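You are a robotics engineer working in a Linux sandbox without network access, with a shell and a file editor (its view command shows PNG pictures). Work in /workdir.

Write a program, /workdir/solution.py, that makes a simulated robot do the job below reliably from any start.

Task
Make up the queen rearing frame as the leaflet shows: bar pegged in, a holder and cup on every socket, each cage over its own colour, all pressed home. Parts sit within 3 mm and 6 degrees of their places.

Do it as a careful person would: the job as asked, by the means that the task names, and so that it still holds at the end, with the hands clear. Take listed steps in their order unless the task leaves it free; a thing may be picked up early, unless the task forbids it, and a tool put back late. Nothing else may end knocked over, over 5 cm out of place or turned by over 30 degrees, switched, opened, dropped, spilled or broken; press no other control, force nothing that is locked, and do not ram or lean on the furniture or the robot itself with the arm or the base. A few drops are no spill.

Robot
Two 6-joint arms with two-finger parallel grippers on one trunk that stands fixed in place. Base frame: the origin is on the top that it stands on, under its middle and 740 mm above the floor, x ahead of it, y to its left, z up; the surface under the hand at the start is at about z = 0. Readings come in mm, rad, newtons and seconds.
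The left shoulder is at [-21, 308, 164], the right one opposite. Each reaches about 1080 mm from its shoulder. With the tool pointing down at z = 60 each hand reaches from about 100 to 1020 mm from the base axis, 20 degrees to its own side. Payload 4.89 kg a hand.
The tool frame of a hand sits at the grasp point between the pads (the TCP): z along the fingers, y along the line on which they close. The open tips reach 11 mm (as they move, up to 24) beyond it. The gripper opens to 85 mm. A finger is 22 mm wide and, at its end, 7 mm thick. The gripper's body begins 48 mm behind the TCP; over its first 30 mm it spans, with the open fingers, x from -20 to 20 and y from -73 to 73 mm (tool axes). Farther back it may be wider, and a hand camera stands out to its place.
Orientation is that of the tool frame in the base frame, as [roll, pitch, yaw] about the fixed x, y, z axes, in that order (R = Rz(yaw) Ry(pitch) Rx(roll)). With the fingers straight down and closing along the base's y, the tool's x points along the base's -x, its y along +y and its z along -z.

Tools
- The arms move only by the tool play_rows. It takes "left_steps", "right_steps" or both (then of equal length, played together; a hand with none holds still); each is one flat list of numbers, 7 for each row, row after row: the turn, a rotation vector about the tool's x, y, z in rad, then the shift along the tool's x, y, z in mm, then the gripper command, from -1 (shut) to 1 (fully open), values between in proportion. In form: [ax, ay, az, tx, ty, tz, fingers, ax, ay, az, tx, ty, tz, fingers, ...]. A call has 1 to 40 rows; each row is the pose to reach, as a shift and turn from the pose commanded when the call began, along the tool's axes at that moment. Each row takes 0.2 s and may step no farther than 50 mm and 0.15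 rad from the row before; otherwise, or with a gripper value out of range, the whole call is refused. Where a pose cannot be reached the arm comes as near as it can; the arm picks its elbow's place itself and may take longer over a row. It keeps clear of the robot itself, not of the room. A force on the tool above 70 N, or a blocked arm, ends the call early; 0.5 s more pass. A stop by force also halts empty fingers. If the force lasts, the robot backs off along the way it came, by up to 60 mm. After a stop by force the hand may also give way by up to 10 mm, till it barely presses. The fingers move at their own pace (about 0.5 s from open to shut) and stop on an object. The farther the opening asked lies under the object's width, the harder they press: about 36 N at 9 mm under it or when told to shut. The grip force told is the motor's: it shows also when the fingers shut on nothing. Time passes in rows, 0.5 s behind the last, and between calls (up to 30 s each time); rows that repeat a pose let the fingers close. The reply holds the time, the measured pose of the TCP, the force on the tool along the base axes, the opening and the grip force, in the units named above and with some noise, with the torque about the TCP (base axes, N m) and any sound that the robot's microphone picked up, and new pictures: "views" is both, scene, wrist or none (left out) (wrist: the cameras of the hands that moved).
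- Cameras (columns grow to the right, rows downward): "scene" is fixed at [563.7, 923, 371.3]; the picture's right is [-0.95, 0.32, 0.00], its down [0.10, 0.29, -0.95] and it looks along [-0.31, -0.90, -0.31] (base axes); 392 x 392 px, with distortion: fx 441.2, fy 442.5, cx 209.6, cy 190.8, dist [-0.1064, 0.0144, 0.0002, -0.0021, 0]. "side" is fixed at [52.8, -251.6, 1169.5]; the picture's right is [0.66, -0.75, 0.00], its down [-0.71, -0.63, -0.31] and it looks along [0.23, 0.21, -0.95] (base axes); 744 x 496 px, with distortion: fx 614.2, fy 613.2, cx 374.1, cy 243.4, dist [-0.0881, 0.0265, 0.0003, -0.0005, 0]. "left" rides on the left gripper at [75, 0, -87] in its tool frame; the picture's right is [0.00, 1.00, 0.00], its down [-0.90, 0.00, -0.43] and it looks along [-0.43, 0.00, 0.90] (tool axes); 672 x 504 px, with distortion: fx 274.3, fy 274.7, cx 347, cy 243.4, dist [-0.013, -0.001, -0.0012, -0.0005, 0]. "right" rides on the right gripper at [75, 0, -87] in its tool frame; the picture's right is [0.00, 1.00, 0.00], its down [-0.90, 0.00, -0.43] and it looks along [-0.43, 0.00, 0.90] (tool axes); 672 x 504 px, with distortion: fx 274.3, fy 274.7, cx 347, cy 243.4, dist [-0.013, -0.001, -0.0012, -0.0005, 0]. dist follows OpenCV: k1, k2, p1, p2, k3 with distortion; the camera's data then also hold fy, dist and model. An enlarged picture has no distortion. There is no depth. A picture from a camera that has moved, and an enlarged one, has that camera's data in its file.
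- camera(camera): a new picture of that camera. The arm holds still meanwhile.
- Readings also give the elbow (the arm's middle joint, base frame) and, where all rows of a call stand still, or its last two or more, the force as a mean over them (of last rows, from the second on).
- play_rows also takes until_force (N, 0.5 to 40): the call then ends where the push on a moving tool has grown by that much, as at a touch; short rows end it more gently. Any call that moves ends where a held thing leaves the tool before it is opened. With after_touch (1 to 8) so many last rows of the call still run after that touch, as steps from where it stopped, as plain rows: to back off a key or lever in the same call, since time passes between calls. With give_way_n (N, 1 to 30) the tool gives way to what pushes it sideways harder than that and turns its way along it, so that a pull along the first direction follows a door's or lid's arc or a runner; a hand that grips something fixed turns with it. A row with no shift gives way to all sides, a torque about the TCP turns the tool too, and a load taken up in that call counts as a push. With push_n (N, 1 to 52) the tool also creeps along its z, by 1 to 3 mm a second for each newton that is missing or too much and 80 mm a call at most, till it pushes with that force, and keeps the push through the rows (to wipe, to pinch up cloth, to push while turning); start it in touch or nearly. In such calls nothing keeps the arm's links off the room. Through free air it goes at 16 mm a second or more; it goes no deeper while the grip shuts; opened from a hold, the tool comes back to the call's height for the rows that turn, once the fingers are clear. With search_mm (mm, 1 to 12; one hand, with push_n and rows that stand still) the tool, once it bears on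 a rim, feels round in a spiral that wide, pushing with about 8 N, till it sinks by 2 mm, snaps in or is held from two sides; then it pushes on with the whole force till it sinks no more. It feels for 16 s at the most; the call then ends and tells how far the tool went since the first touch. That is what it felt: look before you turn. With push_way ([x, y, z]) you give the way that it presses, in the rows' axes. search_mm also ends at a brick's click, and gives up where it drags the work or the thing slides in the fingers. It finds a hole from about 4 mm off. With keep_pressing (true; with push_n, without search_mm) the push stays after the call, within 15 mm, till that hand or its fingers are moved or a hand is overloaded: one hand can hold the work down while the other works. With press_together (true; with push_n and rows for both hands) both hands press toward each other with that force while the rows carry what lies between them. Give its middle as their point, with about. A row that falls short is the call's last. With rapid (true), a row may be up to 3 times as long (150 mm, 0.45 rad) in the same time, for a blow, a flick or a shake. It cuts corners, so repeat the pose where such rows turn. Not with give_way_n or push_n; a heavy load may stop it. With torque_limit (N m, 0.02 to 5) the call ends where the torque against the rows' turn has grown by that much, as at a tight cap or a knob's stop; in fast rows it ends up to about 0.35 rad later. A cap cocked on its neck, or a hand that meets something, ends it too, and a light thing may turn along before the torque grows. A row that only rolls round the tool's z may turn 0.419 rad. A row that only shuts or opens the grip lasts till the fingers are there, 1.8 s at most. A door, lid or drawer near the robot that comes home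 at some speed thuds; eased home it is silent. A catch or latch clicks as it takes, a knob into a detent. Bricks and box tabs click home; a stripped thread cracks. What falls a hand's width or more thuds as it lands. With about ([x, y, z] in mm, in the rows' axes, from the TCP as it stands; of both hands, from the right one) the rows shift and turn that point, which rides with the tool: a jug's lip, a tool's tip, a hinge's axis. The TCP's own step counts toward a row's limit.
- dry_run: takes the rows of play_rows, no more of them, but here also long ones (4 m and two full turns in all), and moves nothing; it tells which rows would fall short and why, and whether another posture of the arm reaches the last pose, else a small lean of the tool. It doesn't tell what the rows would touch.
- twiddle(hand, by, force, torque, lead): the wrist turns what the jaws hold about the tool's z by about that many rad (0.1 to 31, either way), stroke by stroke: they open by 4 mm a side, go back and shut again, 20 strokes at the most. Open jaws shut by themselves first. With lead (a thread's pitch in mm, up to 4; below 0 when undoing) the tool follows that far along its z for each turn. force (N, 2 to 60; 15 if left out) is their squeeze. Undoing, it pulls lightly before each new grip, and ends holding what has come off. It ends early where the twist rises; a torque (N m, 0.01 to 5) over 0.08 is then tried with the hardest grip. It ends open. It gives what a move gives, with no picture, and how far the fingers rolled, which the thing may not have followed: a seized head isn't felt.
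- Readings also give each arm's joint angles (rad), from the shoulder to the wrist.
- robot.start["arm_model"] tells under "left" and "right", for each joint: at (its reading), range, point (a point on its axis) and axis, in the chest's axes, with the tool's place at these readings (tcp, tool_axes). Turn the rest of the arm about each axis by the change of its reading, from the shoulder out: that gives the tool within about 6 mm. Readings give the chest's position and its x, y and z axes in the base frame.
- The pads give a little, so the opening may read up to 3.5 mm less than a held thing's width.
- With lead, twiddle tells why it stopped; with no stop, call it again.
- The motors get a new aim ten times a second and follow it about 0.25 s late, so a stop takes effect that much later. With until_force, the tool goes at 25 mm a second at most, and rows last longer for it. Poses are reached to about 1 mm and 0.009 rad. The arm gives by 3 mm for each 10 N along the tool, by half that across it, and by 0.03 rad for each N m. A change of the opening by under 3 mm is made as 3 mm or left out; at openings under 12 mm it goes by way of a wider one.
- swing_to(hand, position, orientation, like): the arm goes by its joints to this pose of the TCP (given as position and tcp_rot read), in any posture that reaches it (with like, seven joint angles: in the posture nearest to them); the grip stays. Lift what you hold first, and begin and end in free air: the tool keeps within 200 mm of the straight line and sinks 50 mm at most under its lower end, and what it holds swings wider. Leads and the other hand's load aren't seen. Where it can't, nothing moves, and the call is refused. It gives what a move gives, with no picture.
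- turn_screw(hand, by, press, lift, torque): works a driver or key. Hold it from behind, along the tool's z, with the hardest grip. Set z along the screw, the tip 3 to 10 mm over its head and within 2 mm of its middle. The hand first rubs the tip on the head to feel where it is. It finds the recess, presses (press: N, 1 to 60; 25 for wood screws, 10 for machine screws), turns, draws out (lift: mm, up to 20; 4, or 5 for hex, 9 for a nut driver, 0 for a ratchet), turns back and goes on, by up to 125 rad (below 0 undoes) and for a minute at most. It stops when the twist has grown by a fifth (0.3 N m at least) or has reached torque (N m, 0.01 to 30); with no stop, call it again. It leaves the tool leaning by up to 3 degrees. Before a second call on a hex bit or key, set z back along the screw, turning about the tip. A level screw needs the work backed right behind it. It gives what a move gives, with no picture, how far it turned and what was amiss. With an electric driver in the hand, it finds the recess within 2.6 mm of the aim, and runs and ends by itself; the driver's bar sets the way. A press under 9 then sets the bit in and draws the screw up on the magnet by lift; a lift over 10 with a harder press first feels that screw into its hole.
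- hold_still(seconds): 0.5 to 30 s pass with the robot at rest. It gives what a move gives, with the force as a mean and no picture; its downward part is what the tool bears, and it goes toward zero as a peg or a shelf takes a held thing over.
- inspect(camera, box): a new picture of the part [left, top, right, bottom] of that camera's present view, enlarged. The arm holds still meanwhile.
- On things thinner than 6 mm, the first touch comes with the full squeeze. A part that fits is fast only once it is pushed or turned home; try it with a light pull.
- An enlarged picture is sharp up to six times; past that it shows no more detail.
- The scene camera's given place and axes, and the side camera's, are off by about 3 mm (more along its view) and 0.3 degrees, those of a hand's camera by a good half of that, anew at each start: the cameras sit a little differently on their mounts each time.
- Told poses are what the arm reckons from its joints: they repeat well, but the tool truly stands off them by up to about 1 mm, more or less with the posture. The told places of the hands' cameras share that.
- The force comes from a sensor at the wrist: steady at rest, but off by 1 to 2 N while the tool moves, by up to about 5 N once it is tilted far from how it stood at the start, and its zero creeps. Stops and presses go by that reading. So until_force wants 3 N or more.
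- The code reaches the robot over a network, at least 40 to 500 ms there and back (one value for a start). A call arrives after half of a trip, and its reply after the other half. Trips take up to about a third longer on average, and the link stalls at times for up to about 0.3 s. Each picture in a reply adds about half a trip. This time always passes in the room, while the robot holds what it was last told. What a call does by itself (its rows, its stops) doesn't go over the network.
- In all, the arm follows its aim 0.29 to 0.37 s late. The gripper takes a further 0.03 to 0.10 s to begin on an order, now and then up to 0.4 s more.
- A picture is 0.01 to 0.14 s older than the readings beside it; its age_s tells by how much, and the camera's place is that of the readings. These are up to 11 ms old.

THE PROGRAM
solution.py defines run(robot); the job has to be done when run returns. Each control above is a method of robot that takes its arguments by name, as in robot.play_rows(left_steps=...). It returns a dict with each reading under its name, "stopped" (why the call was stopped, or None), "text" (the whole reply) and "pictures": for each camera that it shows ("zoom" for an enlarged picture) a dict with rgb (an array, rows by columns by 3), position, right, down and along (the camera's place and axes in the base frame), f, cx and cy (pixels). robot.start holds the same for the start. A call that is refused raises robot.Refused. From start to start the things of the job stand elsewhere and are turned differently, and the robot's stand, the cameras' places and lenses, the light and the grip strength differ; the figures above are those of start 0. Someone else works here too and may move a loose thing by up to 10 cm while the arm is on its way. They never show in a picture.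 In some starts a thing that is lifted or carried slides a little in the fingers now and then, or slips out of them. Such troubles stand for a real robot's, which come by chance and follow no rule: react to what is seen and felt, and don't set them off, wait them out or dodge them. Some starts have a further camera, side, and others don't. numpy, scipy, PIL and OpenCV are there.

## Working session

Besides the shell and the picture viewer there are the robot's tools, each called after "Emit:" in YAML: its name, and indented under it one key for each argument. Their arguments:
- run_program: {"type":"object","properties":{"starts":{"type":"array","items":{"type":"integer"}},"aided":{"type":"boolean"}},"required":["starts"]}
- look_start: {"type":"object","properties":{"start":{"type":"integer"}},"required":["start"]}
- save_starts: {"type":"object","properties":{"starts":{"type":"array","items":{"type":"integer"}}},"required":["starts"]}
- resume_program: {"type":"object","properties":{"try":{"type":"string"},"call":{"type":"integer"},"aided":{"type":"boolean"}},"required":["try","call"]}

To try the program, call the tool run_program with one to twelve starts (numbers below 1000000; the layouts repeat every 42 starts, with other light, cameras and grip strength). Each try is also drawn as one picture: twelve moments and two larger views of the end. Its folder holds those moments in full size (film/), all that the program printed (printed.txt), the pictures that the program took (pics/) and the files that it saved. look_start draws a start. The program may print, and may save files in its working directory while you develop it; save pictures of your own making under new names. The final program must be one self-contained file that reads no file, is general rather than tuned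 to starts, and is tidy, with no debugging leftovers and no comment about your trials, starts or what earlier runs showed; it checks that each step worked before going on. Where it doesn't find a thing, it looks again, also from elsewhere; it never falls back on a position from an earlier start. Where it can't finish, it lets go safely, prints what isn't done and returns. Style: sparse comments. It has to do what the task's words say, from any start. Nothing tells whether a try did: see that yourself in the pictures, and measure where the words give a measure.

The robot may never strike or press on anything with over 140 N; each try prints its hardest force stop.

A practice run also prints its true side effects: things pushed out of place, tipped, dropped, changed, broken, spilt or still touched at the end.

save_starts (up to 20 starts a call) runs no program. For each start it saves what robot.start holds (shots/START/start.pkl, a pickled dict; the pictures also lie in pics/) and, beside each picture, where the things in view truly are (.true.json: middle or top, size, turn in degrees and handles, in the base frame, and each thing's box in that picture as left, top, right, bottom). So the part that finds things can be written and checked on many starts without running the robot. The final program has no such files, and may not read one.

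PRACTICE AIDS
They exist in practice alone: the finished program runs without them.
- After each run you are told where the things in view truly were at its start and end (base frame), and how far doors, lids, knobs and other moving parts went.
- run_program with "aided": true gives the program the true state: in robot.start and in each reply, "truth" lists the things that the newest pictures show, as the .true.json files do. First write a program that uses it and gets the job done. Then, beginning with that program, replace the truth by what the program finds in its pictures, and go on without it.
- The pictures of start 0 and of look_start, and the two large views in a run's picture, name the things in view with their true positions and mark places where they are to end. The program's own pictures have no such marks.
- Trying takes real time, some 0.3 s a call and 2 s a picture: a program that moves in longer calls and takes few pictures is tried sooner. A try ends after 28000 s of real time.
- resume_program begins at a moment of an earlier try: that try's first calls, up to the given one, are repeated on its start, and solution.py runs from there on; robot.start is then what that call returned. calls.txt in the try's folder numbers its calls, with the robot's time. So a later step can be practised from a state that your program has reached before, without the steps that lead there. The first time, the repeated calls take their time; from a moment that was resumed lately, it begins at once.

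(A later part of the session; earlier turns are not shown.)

```bash
cd /workdir && cat src/70_job.py
```

```text
SQUEEZE = {"bar": 12, "peg": 12, "holder": 12, "cup": 4, "cage": 4}
LIMIT_IN_FINGERS = {"bar": 6, "holder": 24, "cup": 7, "cage": 7}
TRIES = 9


class Job:
    """Fills the seats in the leaflet's order, and looks again whenever a step goes wrong."""

    def __init__(self, robot):
        self.scene = Scene()
        self.hands = left, right = [Hand(robot, name, self.scene) for name in ("left", "right")]
        left.other, right.other = right, left
        self.sight = Sight(self.scene, self.hands)

    def work(self):
        self.survey()
        for _ in range(3):
            while seat := self.next_seat():
                seat.tries += 1
                log("SEAT", seat.name, seat.tries)
                try:
                    self.serve(seat)
                except Setback as trouble:
                    print(f"{seat.name}: {trouble}; looking again")
                    log("SETBACK", trouble)
                    self.recover(trouble)
            if self.inspect():
                return

    def next_seat(self):
        for seat in self.scene.seats:
            if not seat.part and seat.tries < TRIES and (seat.needs is None or seat.needs.part):
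                return seat
        return None

    def survey(self):
        for left in range(3, -1, -1):
            try:
                return self.sight.survey()
            except Setback as trouble:
                log("SURVEY SETBACK", trouble)
                if not left:
                    raise

    def serve(self, seat):
        """Puts a part in the seat, or else moves one to where it can be taken for that."""
        wanted = lambda: [part for part in self.scene.loose() if (part.kind, part.colour) == (seat.kind, seat.colour)]
        if seat.doubtful and self.adopt(seat):
            return
        if not wanted():
            seat.tries += 1
            self.survey()
        parts = sorted(wanted(), key=lambda part: norm(part.middle - self.scene.frame[:3, 3]))
        if not parts:
            raise Setback("no such part is to be seen")
        part, hand, grasp, resting = self.choose(parts, seat)
        if hand is None:
            for hand in self.hands:
                hand.barred.clear()
            raise PartLost(parts[seat.tries % len(parts)], "lies where the fingers cannot take it")
        self.pick(hand, grasp, part, max(0.55 - 0.04 * seat.tries, SURE))
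        if resting is None:
            self.fit(hand, seat)
        else:
            log("   staging to", resting[:3, 3], resting[:3, 2])
            self.set_down(hand, resting)

    def adopt(self, seat):
        """After a mishap at a seat, sees whether the part has got into it all the same, and if so presses it home."""
        part, short = Part(seat.kind, self.scene.frame @ seat.T, seat.colour), self.standing(seat)
        if short is None:
            seat.doubtful = False
            self.sight.rescan(part.middle)
            return False
        self.scene.parts.append(part)
        self.scene.fill(seat, part)
        self.settle(min(self.hands, key=lambda hand: hand.parked), seat, False)
        return True

    def choose(self, parts, seat):
        """The part, hand and grasp to go on with, and where to lay the part down if it cannot go straight to the seat."""
        least, best = np.inf, (None,) * 4
        for part in parts:
            if least > 6:
                cost, hand, grasp = Planner(self.scene, part).direct(self.hands, seat)
                log("    direct", cost)
                if cost + 4 * part.troubles < least:
                    least, best = cost + 4 * part.troubles, (part, hand, grasp, None)
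        for part in parts:
            if least > 13:
                cost, *plan = Planner(self.scene, part).staging(self.hands, seat)
                log("    staging", cost)
                if cost + 2 < least:
                    least, best = cost + 2, (part, *plan)
        return best

    def pick(self, hand, grasp, part, least_share):
        log("   pick", part, part.middle, part.T[:3, 2], hand.name, "tool", grasp.T[:3, 2], "hold", grasp.hold[:3, 2], grasp.hold[:3, 3], "open", grasp.opening - grasp.width, "short", grasp.short)
        part.troubles += 1
        on_part = inverse(part.T) @ grasp.T
        hand.other.park()
        hand.travel(shifted(grasp.T, 60 * grasp.up), grasp.opening)
        for height, play in (14, 8), (0, 3):
            moved = self.sight.follow(hand, part, least_share - 0.08 * (height == 0))
            grasp.T = part.T @ on_part
            if moved > play or Planner(self.scene, part, 0.7).finger_cost(grasp.T, grasp.width, grasp.opening)[0] == np.inf:
                raise Setback(f"the {part} lies a little differently")
            hand.approach(shifted(grasp.T, height * grasp.up), 8 if height else 2)
        miss = carry(inverse(hand.T), grasp.T[:3, 3]) * (1, 0, 1)
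        hand.rest(max(grasp.width - SQUEEZE[part.kind], 0))
        hand.rest()
        log("    grip", miss, hand.width, hand.force)
        if abs(hand.width - grasp.width + 0.3) > 2:
            hand.rest(grasp.opening)
            raise PartLost(part)
        hand.held, hand.hold, hand.grasp = part, shifted(grasp.hold, miss), grasp
        if hand.line(shifted(hand.T, 70 * grasp.up), 20):
            raise Setback(f"the {part} does not come up")

    def let_go(self, hand, up):
        part, hand.held = hand.held, None
        part.T = hand.T @ hand.hold
        hand.rest(hand.grasp.width + 2 * LEEWAY)
        hand.line(shifted(hand.T, 55 * up), 12)
        return part

    def set_down(self, hand, T, up=None):
        """Lays the held part down with the tool at T, and finds how it has come to lie."""
        up = upward(T) if up is None else up
        hand.travel(shifted(T, 50 * up))
        hand.line(shifted(T, 10 * up), 8, until_force=5)
        zero = hand.rest()
        hand.push(-up, (hand.T - T)[:3, 3] @ up + 1.5, 2.0, zero, 2.0)
        part = self.let_go(hand, up)
        self.scene.forget(part)
        self.sight.rescan(part.middle)

    def fit(self, hand, seat):
        """Brings the held part to its seat, puts it in and presses it home."""
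        target = self.aim(hand, seat)
        hand.snapped, seat.doubtful = False, True
        {"bar": self.lower_bar, "peg": self.slide_peg}.get(seat.kind, self.plug_in)(hand, seat, target)
        self.scene.fill(seat, self.let_go(hand, upward(hand.T)))
        self.settle(hand, seat, hand.snapped)

    def settle(self, hand, seat, snapped):
        """Gets a part that stands in its seat fully home; if that fails, the seat counts as open again."""
        try:
            self.tap_peg(hand, seat) if seat.kind == "peg" else self.press(hand, seat, snapped)
        except Setback:
            seat.doubtful = True
            self.scene.forget(seat.part)
            raise

    def aim(self, hand, seat):
        """Hovers high over the seat and checks the hold. Gives the pose on the frame that the part is to take."""
        scene, part = self.scene, hand.held
        for _ in range(3):
            _, T = Planner(scene, part, 0.7).seating(hand, hand.hold, hand.grasp, seat)
            if T is None:
                break
            target, frame = inverse(scene.frame) @ T @ hand.hold, scene.frame
            aside = -50 * np.sign(frame[0, 1]) * frame[:3, 1] * (seat.kind == "bar")
            hand.travel(shifted(self.tool_for(hand, frame, target, seat, seat.depth + 5), 45 * Z + aside))
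            view = hand.view(carry(hand.T @ hand.hold, (0, 0, LENGTH.get(part.kind, 0) / 2)), LENGTH.get(part.kind, 300) + 35)
            slid = self.sight.in_hand(hand, view)
            self.sight.frame_past(hand, view, ["frame", "bar"], 3.0, True)
            if slid < 1.5 and apart(frame, scene.frame)[0] < 4:
                return target
        raise Setback(f"the {part} sits badly in the fingers")

    def tool_for(self, hand, frame, target, seat, short):
        return frame @ shifted(target, (short - hand.grasp.short) * seat.out) @ inverse(hand.hold)

    def sight_in(self, hand, seat, check_hold=True):
        """Looks at the held part and its seat together. Gives the frame's pose as this hand sees it."""
        span = {"bar": 330, "peg": 120, "cage": 130}.get(seat.kind, 90)
        view = hand.view(carry(hand.T @ hand.hold, (0, 0, LENGTH.get(seat.kind, 0) / 4)), span)
        if check_hold:
            self.sight.in_hand(hand, view)
        if seat.kind == "bar":
            return self.scene.frame
        kinds = ["frame", "bar"] if seat.kind == "peg" else ["bar", "holder", "cup"]
        return self.sight.frame_past(hand, view, kinds, 1.0, seat.kind == "peg")

    def lower_bar(self, hand, seat, target):
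        """The bar is as long as its gap, so one end goes in first and is set against its wall before the other follows."""
        def path(frame, x, z, tilt):
            end = carry(target, (132, 0, 0))
            return frame @ shifted(turned(target, tilt * Y, end), vec(x, 0, z - SLOT_FLOOR)) @ inverse(hand.hold)

        hand.line(path(self.scene.frame, -2.5, POST_TOP + 30, 0.05), 15)
        hand.approach(path(self.scene.frame, -2.5, POST_TOP + 5, 0.05), 8)
        frame = self.sight_in(hand, seat)
        hand.approach(path(frame, -2.5, POST_TOP + 3, 0.05))
        zero = hand.rest()
        try:
            for x, tilt in ((-2.5, 0.05), (1.5, 0.05), (1.5, 0), (0.9, 0)):
                if hand.line(path(frame, x, 72, tilt), 1.5, until_force=9):
                    raise Setback("the bar catches on a post")
                log("      bar", hand.rest() - zero, hand.T[:3, 3] - path(frame, x, 72, tilt)[:3, 3])
            home = path(frame, 0.9, SLOT_FLOOR, 0)
            place, _ = hand.push(-Z, hand.T[2, 3] - home[2, 3] + 1, LIMIT_IN_FINGERS["bar"], zero, 4.0)
            if place[2] - home[2, 3] > 5:
                raise Setback("the bar sticks in the slots")
        except Setback:
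            hand.line(shifted(hand.T, 45 * Z), 8)
            raise

    def slide_peg(self, hand, seat, target):
        """The frame slides at a light push, so the peg goes in by short steps and its way is judged from pictures."""
        frame, outside = self.scene.frame, seat.depth + 4
        out = frame[:3, :3] @ seat.out
        place = lambda short: self.tool_for(hand, frame, target, seat, short)
        left = lambda: (hand.T - place(0))[:3, 3] @ out
        hand.approach(place(outside), 8)
        for lift in (0, 1.2, -1.2, 0):
            frame = self.sight_in(hand, seat)
            hand.approach(shifted(place(outside), lift * Z), 3)
            zero = hand.rest()
            try:
                for _ in range(4):
                    hand.push(-out, left() + 1.2, 2.2, zero, 3.5)
                    frame = self.sight_in(hand, seat, False)
                    log("    peg short", left())
                    if not 1.0 < left() < seat.depth - 3:
                        break
                    hand.approach(place(left()), 3)
            except Setback as trouble:
                print(f"{seat.name}: {trouble}")
            if left() < 5:
                return
            hand.line(shifted(hand.T, (outside - left()) * out), 4, until_force=15)
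        raise Setback("the peg does not go through its holes")

    def tap_peg(self, hand, seat):
        """Pushes a peg the last bit of its way with the shut fingertips, if it stands short."""
        for _ in range(3):
            short, out = self.confirm(seat), self.scene.frame[:3, :3] @ seat.out
            if short < 1.5:
                return
            hand, T = self.poise(hand, seat, carry(seat.part.T, (0, 0, LENGTH["peg"] + short + 17)) - 5 * Z)
            hand.approach(T, 8)
            hand.push(-out, short + 11, 2.2, hand.rest(), 2.0)
            hand.line(T)
            hand.line(shifted(T, 40 * Z), 12)
        if self.confirm(seat) > 2.5:
            raise Setback("the peg is not home")

    def plug_in(self, hand, seat, target):
        """Sets a holder, cup or cage on its mate, and tries a little to the sides if it stands on the rim."""
        frame, short = self.scene.frame, hand.grasp.short
        hand.approach(self.tool_for(hand, frame, target, seat, seat.depth + 5), 8)
        for ahead, aside in (0, 0), (1.6, 0), (-1.6, 0), (0, 1.6), (0, -1.6):
            frame = self.sight_in(hand, seat)
            sideways = hand.T[:3, 1] * (1, 1, 0)
            home = shifted(self.tool_for(hand, frame, target, seat, 0), aside * sideways + ahead * np.cross(sideways, Z))
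            hand.approach(shifted(home, (seat.depth + 2.5) * Z))
            zero = hand.rest()
            if seat.depth > 10 and not hand.line(shifted(home, 6 * Z), 2.5, until_force=5):
                hand.rest()
            place, load = hand.push(-Z, hand.T[2, 3] - home[2, 3] - short + 0.5, LIMIT_IN_FINGERS[seat.kind], zero)
            log("    plug", place - home[:3, 3], load)
            if hand.snapped or place[2] - home[2, 3] < 4.5:
                return
            hand.line(shifted(home, (seat.depth + 5) * Z), 5)
        raise Setback(f"the {hand.held} does not go in")

    def poise(self, hand, seat, point):
        """Brings shut fingertips over a point of the frame, this hand's if it can. Gives the hand and its pose at the point."""
        for hand in hand, hand.other:
            T = Planner(self.scene, seat.part).pressing(hand, point)
            if T is not None:
                hand.other.park()
                hand.travel(shifted(T, 40 * Z), 0)
                return hand, T
        raise Setback("there is no room to press")

    def press(self, hand, seat, snapped):
        """Presses a part home with the shut fingertips, which also tells its height."""
        scene, part = self.scene, seat.part
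        top = carry(seat.T, (0, 0, LENGTH.get(part.kind, SOCKET_TOP)))
        hand, T = self.poise(hand, seat, carry(scene.frame, top))
        view = hand.view(part.middle, 330 if part.kind == "bar" else LENGTH[part.kind] + 90)
        frame = self.sight.fit_frame([view], ["frame"] if part.kind == "bar" else ["bar"], 2.1 if part.kind == "bar" else 1.0)
        if self.sight.stands(seat, view, frame) is None:
            self.confirm(seat)
            hand, T = self.poise(hand, seat, carry(scene.frame, top))
        T = pose(carry(frame, top) + tip_reach(0) * Z, T[:3, :3])
        hand.approach(shifted(T, 9 * Z), 8)
        zero = hand.rest()
        for limit in (12,) if part.kind == "bar" else (48, 58):
            hand.snapped = snapped
            place, load = hand.push(-Z, hand.T[2, 3] - T[2, 3] + 3, limit, zero, 4.0)
            height, snapped = place[2] - T[2, 3], hand.snapped
            log("    PRESS", part.kind, round(height, 1), round(load, 1), "snap" * snapped)
            if snapped or load < 5 or part.kind == "cup" and height < 1.5:
                break
        hand.line(shifted(T, 40 * Z), 12)
        if load < 5 or height > 2.2:
            raise Setback(f"the {part} is not home")

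    def standing(self, seat):
        """Looks at a seat, from two sides if need be. Gives how far a part in it stands short of home, or None."""
        across, middle = bearing(self.scene.frame[:3, 1]), carry(self.scene.frame @ seat.T, (0, 0, LENGTH.get(seat.kind, 22) / 2))
        looks = ((0.0, None), (0.6, across)) if seat.kind == "peg" else ((0.8, across), (0.5, across + np.pi))
        for slant, azimuth in looks:
            view = self.sight.look(middle, slant, LENGTH.get(seat.kind, 220) + 80, azimuth)
            if view:
                frame = self.sight.fit_frame([view], ["frame"] if seat.kind in ("bar", "peg") else ["frame", "bar"], 2.1)
                short = self.sight.stands(seat, view, frame)
                if short is not None:
                    return short
        return None

    def confirm(self, seat):
        short = self.standing(seat)
        if short is None:
            raise Setback(f"the {seat.part} is not in its place")
        return short

    def inspect(self):
        """Looks the finished frame over and presses home what is not. Tells whether all was in place."""
        good = True
        for seat in self.scene.seats:
            if seat.part and seat.kind in ("peg", "cage"):
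                try:
                    short = self.standing(seat)
                    if short is None or short > 2:
                        self.settle(min(self.hands, key=lambda hand: hand.parked), seat, False)
                except Setback as trouble:
                    print(f"{seat.name}: {trouble}; looking again")
                    self.recover(trouble)
                    good = False
        return good

    def recover(self, trouble):
        """Gets the hands clear and empty, and brings the scene up to date."""
        for _ in range(3):
            try:
                for hand in self.hands:
                    self.clear(hand)
                if isinstance(trouble, PartLost) and trouble.part in self.scene.parts:
                    self.scene.forget(trouble.part)
                    self.sight.rescan(trouble.part.middle)
                elif isinstance(trouble, FrameLost):
                    self.survey()
                return
            except Setback as more:
                log("RECOVERY SETBACK", more)
                trouble = more if isinstance(more, FrameLost) else trouble

    def clear(self, hand):
        part, where = hand.held, hand.T[:3, 3]
        if part and hand.width < hand.grasp.width - 2.5:
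            hand.held = None
            self.scene.forget(part)
        if hand.travel_room(hand.q, self.scene.obstacles(without=[hand.held]), hand.other.q) < 15 and hand.T[2, 3] < 200:
            if hand.line(shifted(hand.T, 55 * Z), 10, until_force=5 if hand.held else 15) and hand.held:
                self.scene.forget(self.let_go(hand, Z))
        if hand.held:
            self.set_down(hand, hand.grasp.T, hand.grasp.up)
        elif part:
            self.sight.rescan(where)

    def leave(self):
        """Lays down what is still held, parks the arms and tells what is not done."""
        for step in (self.clear, Hand.park, Hand.park):
            for hand in self.hands:
                try:
                    step(hand)
                except Setback as trouble:
                    print(trouble)
        missing = [seat.name for seat in self.scene.seats if not seat.part]
        print("Not done: " + ", ".join(missing) if missing else "The frame is made up.")


def run(robot):
    job = Job(robot)
    try:
        job.work()
    except Setback as trouble:
        print(f"Giving up: {trouble}")
    job.leave()
```

```bash
cd /workdir && cat src/60_sight.py src/50_hand.py
```

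```text
SURVEY = (470, 60, 0), (330, 90, -0.45), (400, 310, -0.45), (470, 310, 0), (470, 560, 0), (400, 560, -0.45)


class Sight:
    """Looks at the table with the hands' cameras, and keeps the scene up to date."""

    def __init__(self, scene, hands):
        self.scene, self.hands, self.surveys, self.blanks = scene, hands, 0, []

    def look(self, point, slant, span, azimuth=None, distance=185.0, hands=None):
        """A picture of the point from free air, by whichever hand gets there; None if neither does."""
        hands = hands or sorted(self.hands, key=lambda hand: norm(point[:2] - hand.foot) + 120 * hand.parked)
        for hand in (hand for hand in hands for _ in range(2)):
            T = hand.viewpoint(point, slant, azimuth, distance)
            if T is not None:
                try:
                    hand.other.park()
                    hand.travel(T)
                    return hand.view(point, span)
                except Setback as trouble:
                    log("   look failed", trouble)
        log("   no look at", point)
        return None

    def sweep(self):
        """Pictures of the whole table, from other places each time, with the hand that took each."""
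        shift, yaw = vec(*((0, 0, 0), (-40, -70, -30), (-90, 50, 0))[self.surveys % 3]), (0, -1.4, 1.4)[self.surveys % 3]
        self.surveys += 1
        for hand in self.hands:
            hand.other.park()
            for x, y, lean in SURVEY:
                try:
                    place = (vec(x, y, 310) + shift) * (1, hand.side, 1)
                    hand.travel(pose(place, turn(yaw * hand.side * Z) @ turn(-lean * Y) @ DOWN), 85)
                except Setback as trouble:
                    log("   survey pose failed", x, y, trouble)
                    continue
                height, width = hand.lens["rgb"].shape[:2]
                yield hand, hand.view()
                yield hand, hand.view(box=(0.22 * width, 0, 0.82 * width, 0.6 * height))

    def survey(self):
        """Finds the bench, the frame and every loose part."""
        scene, taken = self.scene, list(self.sweep())
        views, first, self.blanks = [view for _, view in taken], scene.frame is None, []
        if scene.bench is None:
            scene.find_bench(views[::2])
        if scene.bench is None:
            raise Setback("the mats are not to be seen")
        overview = Overview(scene, views)
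        T, share = overview.find_frame()
        log("survey: frame", T[:3, 3], share)
        if share < SURE:
            raise Setback("the frame is not to be seen")
        scene.move_frame(T)
        if first:
            try:
                for hand in sorted(self.hands, key=lambda hand: hand.parked):
                    self.calibrate(hand)
            except Setback:
                scene.frame = None
                raise
            for hand, view in taken:
                view.remount(hand.mount)
        else:
            self.check_frame()
        for mat, T in scene.mats.items():
            scene.fit_mat(mat, [T], views)
        self.take_stock(overview)

    def calibrate(self, hand):
        """Finds the camera's true place on the hand, and the frame's, from pictures of the posts."""
        scene = self.scene
        F = scene.frame if scene.frame[1, 0] * hand.side > 0 else scene.frame @ FLIP
        looks = (-1, 0, 1.57), (-1, 0.6, np.pi), (1, 0.6, 0.5), (1, 0, -1.57), (1, 0.6, -1.2), (1, 0.6, np.pi)
        views = [self.look(carry(F, (end * HOLE_X, 0, 60)), slant, 120, bearing(F[:3, 0]) + azimuth, hands=[hand])
                 for end, slant, azimuth in looks]
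        views = [view for view in views if view]
        (F, mount), share = best_of(calibrate(FRAME, F, views, pose(by)) for by in (0 * X, 3 * X, -3 * X, 3 * Y, -3 * Y))
        log("calibrate", hand.name, len(views), F[:3, 3], mount[:3, 3], share)
        if share < 0.5 or len(views) < 4:
            raise Setback(f"the {hand.name} camera's pictures of the frame do not agree")
        hand.mount = mount
        for view in views:
            view.remount(mount)
        F = max(F, F @ FLIP, key=lambda T: edge_share(SLOT_EDGES, T, views))
        log("   slots", edge_share(SLOT_EDGES, F, views), edge_share(SLOT_EDGES, F @ FLIP, views))
        scene.move_frame(pose(F[:3, 3] * (1, 1, 0), turn(bearing(F[:3, 0]) * Z)))

    def fit_frame(self, views, kinds, spread):
        """The frame's pose as these pictures show it, if it stands within about spread of where it was."""
        shape, frame = self.scene.assembly(*kinds), self.scene.frame
        slack = slack_of([spread * X, spread * Y, 0.5 * Z], [spread / 150 * Z])
        starts = [0 * X] + [spread * way for way in (X, -X, Y, -Y)] * (spread > 2)
        T, share = best_of(fit_edges(shape, frame @ pose(by), views, slack, max(spread, 1.5), frame) for by in starts)
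        log("    frame", T[:3, 3] - frame[:3, 3], round(wrap(bearing(T[:3, 0]) - bearing(frame[:3, 0])) * 57.3, 2), round(share, 2))
        if share < SURE:
            raise FrameLost("the frame is not where it was")
        self.scene.move_frame(shifted(T, -T[2, 3] * Z))
        return T

    def check_frame(self):
        ends = carry(self.scene.frame, [(-HOLE_X, 0, 60), (HOLE_X, 0, 60)])
        views = [self.look(end, 0.3, 160) for end in ends]
        self.fit_frame([view for view in views if view], ["frame"], 4.0)

    def take_stock(self, overview):
        """Makes out the things in the overview that are not known yet."""
        scene = self.scene
        if not any(part.kind == "bar" for part in scene.parts):
            T, share = overview.find_bar()
            log("bar", T[:3, 3], T[:3, 2], share)
            if share > SURE:
                scene.parts.append(Part("bar", T))
        scene.patches = [patch for patch in overview.patches() if not any(patch.is_like(blank) for blank in self.blanks)]
        while scene.patches:
            hand = min(self.hands, key=lambda hand: hand.parked)
            self.make_out(min(scene.patches, key=lambda patch: norm(patch.middle - hand.T[:3, 3]) - 2 * hand.side * patch.middle[1]))
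        keep(scene)

    def make_out(self, patch):
        scene = self.scene
        views = [self.look(patch.middle, slant, 140) for slant in (0, 0.6)]
        scene.patches.remove(patch)
        closeup = Closeup(scene, [view for view in views if view], patch.middle)
        within = 12 + 0.3 * norm(patch.points - patch.middle, axis=1).max()
        kinds, least = TINTS[patch.tint]
        fits = [(kind, *closeup.make_out(kind, patch.tint, patch.middle, within)) for kind in kinds if closeup.views]
        log("  patch", patch.tint, patch.middle[:2].round(), len(patch.points), [(f[0], round(float(f[2]), 2), round(float(f[3]), 2)) for f in fits])
        fits = [(share * np.sqrt(area), kind, T) for kind, T, share, cover, area in fits if share > SURE and cover > 0.3]
        if fits:
            _, kind, T = max(fits, key=lambda fit: fit[0])
            part = Part(kind, T, patch.tint if kind == "cage" else None)
            log("     ->", part, part.middle, T[:3, 2])
            scene.parts.append(part)
            balls = placed(T, part.balls())
            rest = patch.points[norm(patch.points[:, None, :2] - balls[:, :2], axis=2).min(1) > RADIUS[kind] + 6]
            if len(rest) * Overview.CELL ** 2 > least:
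                scene.patches.append(Patch(patch.tint, rest))
        else:
            self.blanks.append(patch)

    def rescan(self, point):
        """Takes stock anew round a point."""
        view = self.look(point * (1, 1, 0), 0, 340, distance=290)
        if view:
            for part in self.scene.loose():
                if view.shows(part.middle[None], 40)[0] and fit_part(part.kind, part.T, [view], shift=(1, 1, 0.5), angle=0.03)[1] < SURE:
                    log("   gone", part, part.middle)
                    self.scene.forget(part)
            self.take_stock(Overview(self.scene, [view, min(self.hands, key=lambda hand: hand.parked).view()]))

    def follow(self, hand, part, least):
        """Corrects a loose part's pose from the hand that hovers over it. Gives how far it has moved."""
        kind, before = part.kind, part.T
        views = [hand.view(part.middle, LENGTH.get(kind, 220) + 35)]
        slack = slack_of([2 * X, 2 * Y, 0.3 * Z], [0.08 * Z, 0.01 * X, 0.01 * Y])
        T, share = fit_edges(part.shape, before, views, slack, 1.5)
        if share < 0.65:
            starts = [shifted(before, way * heading(a)) for way in (2.5, 6) for a in np.arange(8) * np.pi / 4]
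            T, share = best_of([(T, share + 0.01)] + [fit_edges(part.shape, S, views, slack, 2.0) for S in starts])
        log("    follow", carry(T, (0, 0, 10)) - carry(before, (0, 0, 10)), round(apart(T, before)[1] * 57.3, 1), round(share, 2))
        if share < least:
            raise PartLost(part)
        part.T = T
        return norm(ends(kind, T) - ends(kind, before), axis=1).max()

    def in_hand(self, hand, view):
        """Corrects the held part's pose in the fingers. Gives how far it has slid."""
        part, T, across = hand.held, hand.T @ hand.hold, hand.T[:3, 1]
        view, down = view.behind(self.scene.assembly(), self.scene.frame), -upward(hand.T)
        pivot = carry(inverse(hand.hold), (0, 0, tip_reach(hand.width) - 6))
        tight = slack_of([down, 0.5 * np.cross(across, down), 0.3 * across], [0.03 * across])
        S, share = fit_edges(part.shape, T, [view], tight, 1.5, pivot=pivot)
        log("    in hand", carry(inverse(hand.T), carry(S, pivot)) - carry(hand.hold, pivot), round(rotvec(S @ inverse(T)) @ across * 57.3, 1), share)
        if share < 0.62:
            showing = lambda P: len(view.edges(part.shape, P)[0]) + 1
            starts = [turned(shifted(T, drop * down), angle * across, carry(T, pivot)) for drop in (0, 3, 6, 10) for angle in (0, 0.15, -0.15)]
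            fits = [fit_edges(part.shape, P, [view], 4 * tight, 2.0, pivot=pivot) for P in starts]
            S, share = best_of([(S, share + 0.1)] + [(P, found * min(showing(P) / showing(T), 1)) for P, found in fits])
            log("       wide", carry(inverse(hand.T), carry(S, pivot)) - carry(hand.hold, pivot), round(rotvec(S @ inverse(T)) @ across * 57.3, 1), share)
        if share < 0.42:
            raise Setback(f"the {part} has moved in the fingers")
        hand.hold = inverse(hand.T) @ S
        return norm(ends(part.kind, S) - ends(part.kind, T), axis=1).max()

    def frame_past(self, hand, view, kinds, spread, wide):
        """The frame's pose as it shows past the held part; a wide picture is added if asked for or needed."""
        views = [view] + ([hand.view()] if wide else [])
        try:
            return self.fit_frame([view.behind(hand.held.shape, hand.T @ hand.hold) for view in views], kinds, spread)
        except FrameLost:
            if wide:
                raise
            return self.frame_past(hand, view, kinds, spread, True)

    def stands(self, seat, view, frame):
        """How far the seat's part stands short of home in this picture, or None if it is not seen there."""
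        home, out = frame @ seat.T, frame[:3, :3] @ seat.out
        aside = axes_along(out, X + 0.3 * Y).T[:2]
        slack = slack_of([3 * out, *0.7 * aside], 0.03 * aside)
        views = [view.behind(self.scene.assembly(without=seat), frame)]
        T, share = best_of(fit_edges(SHAPES[seat.kind], shifted(home, d * out), views, slack, 1.5) for d in (0, 2.5, 5, 8))
        off, tilt = T[:3, 3] - home[:3, 3], between(T[:3, 2], home[:3, 2])
        log("    stands", off, round(tilt * 57.3, 1), round(share, 2))
        return off @ out if share > SURE and norm(off - off @ out * out) < 2.5 and tilt < 0.12 else None
STIFFNESS = 2.4  # N for each mm that the arm is aimed into something


class Setback(Exception):
    """A step did not work; the job looks again and goes on from what it finds."""


class FrameLost(Setback):
    pass


class PartLost(Setback):
    def __init__(self, part, why="is not where it was"):
        super().__init__(f"the {part} {why}")
        self.part = part


class Hand:
    """One arm: its readings, its moves and its camera."""

    def __init__(self, robot, name, scene):
        self.robot, self.name, self.scene, self.other = robot, name, scene, None
        self.limb = Limb(robot.start["arm_model"][name], vec(*robot.start["chest position"]))
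        self.side = self.limb.mirror[1, 1]
        self.read(robot.start)
        self.opening = self.width
        self.lens = robot.camera(camera=name)["pictures"][name]
        self.camera = inverse(self.T) @ View(self.lens).told
        self.mount = np.eye(4)
        self.held = self.hold = self.grasp = None
        self.snapped, self.barred = False, []
        self.foot = carry(self.limb.mirror, self.limb.shoulder)[:2]
        scene.feet.append(self.foot)
        self.home = self.limb.joints(pose((340, 640 * self.side, 330), DOWN))

    def call(self, control, **arguments):
        try:
            reply = getattr(self.robot, control)(**arguments)
        except self.robot.Refused as refusal:
            raise Setback(f"refused: {refusal}") from None
        self.snapped |= "snap" in str(reply.get("heard"))
        return reply

    def read(self, reply):
        get = lambda key: reply[f"{self.name}_{key}"]
        self.T = pose(get("position"), Rotation.from_euler("xyz", get("tcp_rot")).as_matrix())
        self.q = np.array(get("joint angles"))[JOINTS]
        self.width = get("width")
        self.force = vec(*reply.get(f"{self.name}_mean force", get("force")))

    def play(self, poses, opening=None, **options):
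        """Goes through the poses. Tells why the robot stopped early, if it did."""
        self.opening = self.opening if opening is None else opening
        while poses:
            n = next((i for i, T in enumerate(poses) if i == 40 or apart(self.T, T)[1] > 2.9), len(poses))
            back, fingers = inverse(self.T), np.clip(self.opening / 42.5 - 1, -1, 1)
            steps = [float(v) for T in poses[:n] for v in (*rotvec(back @ T), *(back @ T)[:3, 3], fingers)]
            reply = self.call("play_rows", **{f"{self.name}_steps": steps}, **options)
            self.read(reply)
            self.other.read(reply)
            if self.held and self.width < self.grasp.width - 2.5:
                raise Setback(f"the {self.held} is not in the fingers")
            if reply["stopped"]:
                log("      stopped:", reply["stopped"][:70], self.T[:3, 3], self.force)
                return reply["stopped"]
            if n < len(poses) and apart(self.T, poses[n - 1])[0] > 4:
                return "it fell short"
            poses = poses[n:]
        return None

    def steps(self, goal, pace=40.0, start=None):
        start = self.T if start is None else start
        way, angle = apart(start, goal)
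        n = int(max(way / pace, angle / min(0.12, pace / 150))) + 1
        return [blend(start, goal, (i + 1) / n) for i in range(n)]

    def line(self, goal, pace=40.0, **options):
        return self.play(self.steps(goal, pace) + [goal], **options)

    def approach(self, goal, pace=5.0):
        """Goes straight to a pose close to other things, and stops at a touch."""
        touched = self.line(goal, pace, until_force=7)
        for _ in range(2):
            way, angle = apart(self.T, goal)
            if way < (2 if touched else 5) and (way > 0.35 or angle > 0.004):
                self.line(goal, 5)
        if apart(self.T, goal)[0] > 2:
            log("      short", goal[:3, 3], self.T[:3, 3], self.q, self.force)
            self.bar(goal)
            raise Setback(f"the {self.name} hand {'met something' if touched else 'fell short'}")

    def rest(self, opening=None):
        self.play([self.T] * 3, opening)
        return self.force

    def nudge(self, by):
        return self.play([shifted(self.T, by * share) for share in (0.5, 1, 1, 1)])

    def push(self, way, reach, limit, zero, step=3.0):
        """Pushes on till the tool has gone reach, bears limit N or has felt a snap, yielding sideways; then eases off.

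        zero is the force in free air. Gives where the tool stood under the load, and that load.
        """
        start, stopped = self.T[:3, 3], False
        for _ in range(30):
            force, place = self.force - zero, self.T[:3, 3]
            left, load = reach - (place - start) @ way, -force @ way
            log("      push", round(left, 1), force, self.width, "SNAP" * self.snapped)
            if stopped or left < 0.3 or load > limit or self.snapped and load > 8:
                break
            on = min(step, max(1.0, (limit - load) / STIFFNESS + 0.5 + (load < 1) * step), left + 0.3 + 0.3 * max(load, 0))
            stopped = self.nudge(on * way + 0.15 * (force + load * way))
        if norm(force) > 2:
            self.nudge(0.85 * force / STIFFNESS if load > 5 else 0.2 * force)
        return place, load

    def posture(self, T):
        """The joint angles for a tool pose, or None if it is out of reach or like one that the arm has failed to reach."""
        q = self.limb.joints(T)
        return None if q is None or any(np.abs(q - bad).max() < 0.15 for bad in self.barred) else q

    def bar(self, T):
        self.barred += [q for q in [self.limb.joints(T)] if q is not None]

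    def arm_room(self, q, T, obstacles, other=None):
        """The room left round the arm and the body of the hand."""
        upper, fore, wrist = self.limb.balls(q)
        hand = placed(T, BODY_BALLS)
        outer = np.vstack([wrist + (0, 0, 0, 9), hand, placed(T, FINGER_ZONE)])
        theirs = self.other.bulk(tuple(self.other.home if other is None else other))
        return min(obstacles.room(hand), obstacles.room(np.vstack([fore, wrist])) - 15, gap(outer, upper) - 16,
                   gap(hand, fore) - 15, gap(np.vstack([upper, fore, outer]), theirs) - 15)

    @functools.lru_cache(8)
    def bulk(self, q):
        T = self.limb.tool(q)
        return np.vstack(self.limb.balls(q) + [placed(T, BODY_BALLS), placed(T, grid((0,), (-45, 45), (-40, 0), 35))])

    def travel_room(self, q, obstacles, other=None):
        T = self.limb.tool(q)
        tips = placed(T, finger_balls(round(self.opening))[::3])
        if self.held:
            tips = np.vstack([tips, placed(T @ self.hold, self.held.balls())])
        return min(self.arm_room(q, T, obstacles, other) + 8, obstacles.room(tips), tips[:, 2].min() - 25)

    def postures(self, a, b):
        return np.linspace(a, b, 2 + int(np.abs(b - a).max() / 0.03))

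    def route(self, goal, extra, clearance):
        """Postures that lead to the posture goal, clear of everything, by way of some usual and some extra stops."""
        obstacles, ends = self.scene.obstacles(without=[self.held]), [self.q, goal]
        stops = [shifted(self.limb.tool(q), rise * Z) for q in ends for rise in (50, 120, 220)]
        stops += [pose((x, y * self.side, 330), turn(yaw * Z) @ DOWN)
                  for x, y in ((450, 0), (450, 300), (400, 550)) for yaw in (-2.2, 0, 2.2)]
        nodes = ends + [q for q in map(self.posture, stops) if q is not None]
        scatter = np.random.default_rng(0).normal(0, 0.3, (extra, 6))
        nodes += [q for q in scatter + np.resize(ends, (extra, 6))
                  if self.limb.joints(self.limb.tool(q)) is not None and self.travel_room(q, obstacles, self.other.q) > clearance]
        spare = [self.travel_room(q, obstacles, self.other.q) for q in ends]

        def free(a, b):
            for q in self.postures(a, b)[2::3]:
                need = min([clearance] + [s - 2 + 1.4 * clearance * np.abs(q - e).max() for s, e in zip(spare, ends)])
                if self.travel_room(q, obstacles, self.other.q) < need:
                    return False
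            return True

        cost = lambda a, b: 0.1 + norm((a - b) * (2, 2, 1.5, 1, 1, 0.7))
        queue, reached = [(0.0, 0.0, [0])], set()
        while queue:
            _, gone, path = heapq.heappop(queue)
            here = nodes[path[-1]]
            if path[-1] in reached or len(path) > 1 and not free(nodes[path[-2]], here):
                continue
            if path[-1] == 1:
                return [nodes[i] for i in path]
            reached.add(path[-1])
            for i, q in enumerate(nodes):
                if i not in reached:
                    heapq.heappush(queue, (gone + cost(here, q) + cost(q, goal), gone + cost(here, q), path + [i]))
        return None

    def travel(self, goal, opening=None):
        """Takes the tool to a pose in free air, by a planned way."""
        q = self.limb.joints(goal)
        route = q is not None and (self.route(q, 0, 18) or self.route(q, 60, 14) or self.route(q, 120, 8))
        if not route:
            self.bar(goal)
            raise Setback(f"no free way for the {self.name} arm")
        fine = [self.limb.tool(p) for a, b in zip(route, route[1:]) for p in self.postures(a, b)]
        poses = [self.T]
        for T, after in zip(fine, fine[1:]):
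            way, angle = apart(poses[-1], after)
            if way > 45 or angle > 0.135:
                poses.append(T)
        stopped = self.play(poses[1:] + self.steps(goal, start=poses[-1]) + [goal], opening)
        way, angle = apart(self.T, goal)
        if stopped or way > 5 or angle > 0.03:
            log("      short", goal[:3, 3], q, self.T[:3, 3], self.q, len(route))
            if not stopped:
                self.bar(goal)
            raise Setback(f"the {self.name} arm did not arrive: {stopped or 'it fell short'}")

    @property
    def parked(self):
        return np.abs(self.q - self.home).max() < 0.05

    def park(self):
        if not self.parked:
            self.travel(self.limb.tool(self.home))

    def view(self, point=None, span=0.0, box=None):
        """A picture that shows span mm round the point, or the given part of the camera's field, or all of it."""
        height, width = self.lens["rgb"].shape[:2]
        if point is not None:
            local = carry(inverse(self.T @ self.camera), point)
            half = np.clip(span / 2 * self.lens["f"] / local[2], width / 12, width / 2) * vec(1, height / width)
            middle = vec(self.lens["cx"], self.lens["cy"]) + self.lens["f"] * local[:2] / local[2]
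            middle = np.clip(middle, half, (width, height) - half)
            box = np.r_[middle - half, middle + half].clip(0, (width, height) * 2)
        if box is None:
            picture = self.call("camera", camera=self.name)["pictures"][self.name]
        else:
            picture = self.call("inspect", camera=self.name, box=[float(v) for v in box])["pictures"]["zoom"]
        robot = self.limb.balls(self.q)[:2] + [self.other.bulk(tuple(self.other.q)), rod((0, 0, 20), (-100, 0, 500), 48)]
        robot = np.vstack(robot + [rod((*foot, 0), (*foot, 140), 66) for foot in self.scene.feet])
        return View(picture, self.T, self.mount, [(hand_shape(self.width), self.T)], robot)

    def viewpoint(self, point, slant, azimuth=None, distance=185.0):
        """A tool pose from which the camera has a clear sight of the point, near to the wished slant and azimuth."""
        obstacles, options = self.scene.obstacles(without=[self.held]), []
        for a, less, lean, more in itertools.product(np.arange(-np.pi, np.pi, np.pi / 8), (0, 0.25, 0.5), (-0.2, -0.6, 0.15), (0, 45, 110)):
            off = abs(slant - less)
            R = turn(a * Z) @ turn(-(off + lean) * Y) @ DOWN
            eye = point - (distance + more) * (np.sin(off) * heading(a) - np.cos(off) * Z)
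            T = pose(eye - R @ self.camera[:3, 3], R)
            q = self.posture(T)
            if q is not None:
                wish = 0 if azimuth is None else 6 * abs(wrap(a - azimuth))
                options.append((norm((q - self.q) * (1, 1, 1, 1, 1, 0.6)) + wish + 10 * less + 2 * abs(lean + 0.2) + more / 25, T, q, eye))
        round_it = point + 12 * np.array([X, -X, Y, -Y, Z])
        hidden = lambda shape, P, eye: shape.hides(carry(inverse(P), round_it), carry(inverse(P), eye)).any()
        screens = [(shape, P) for shape, P in self.scene.fixed() if not hidden(shape, P, point + 200 * Z)]
        for _, T, q, eye in sorted(options, key=lambda option: option[0]):
            if not any(hidden(shape, P, eye) for shape, P in screens) and self.travel_room(q, obstacles) > 20:
                return T
        return None
```

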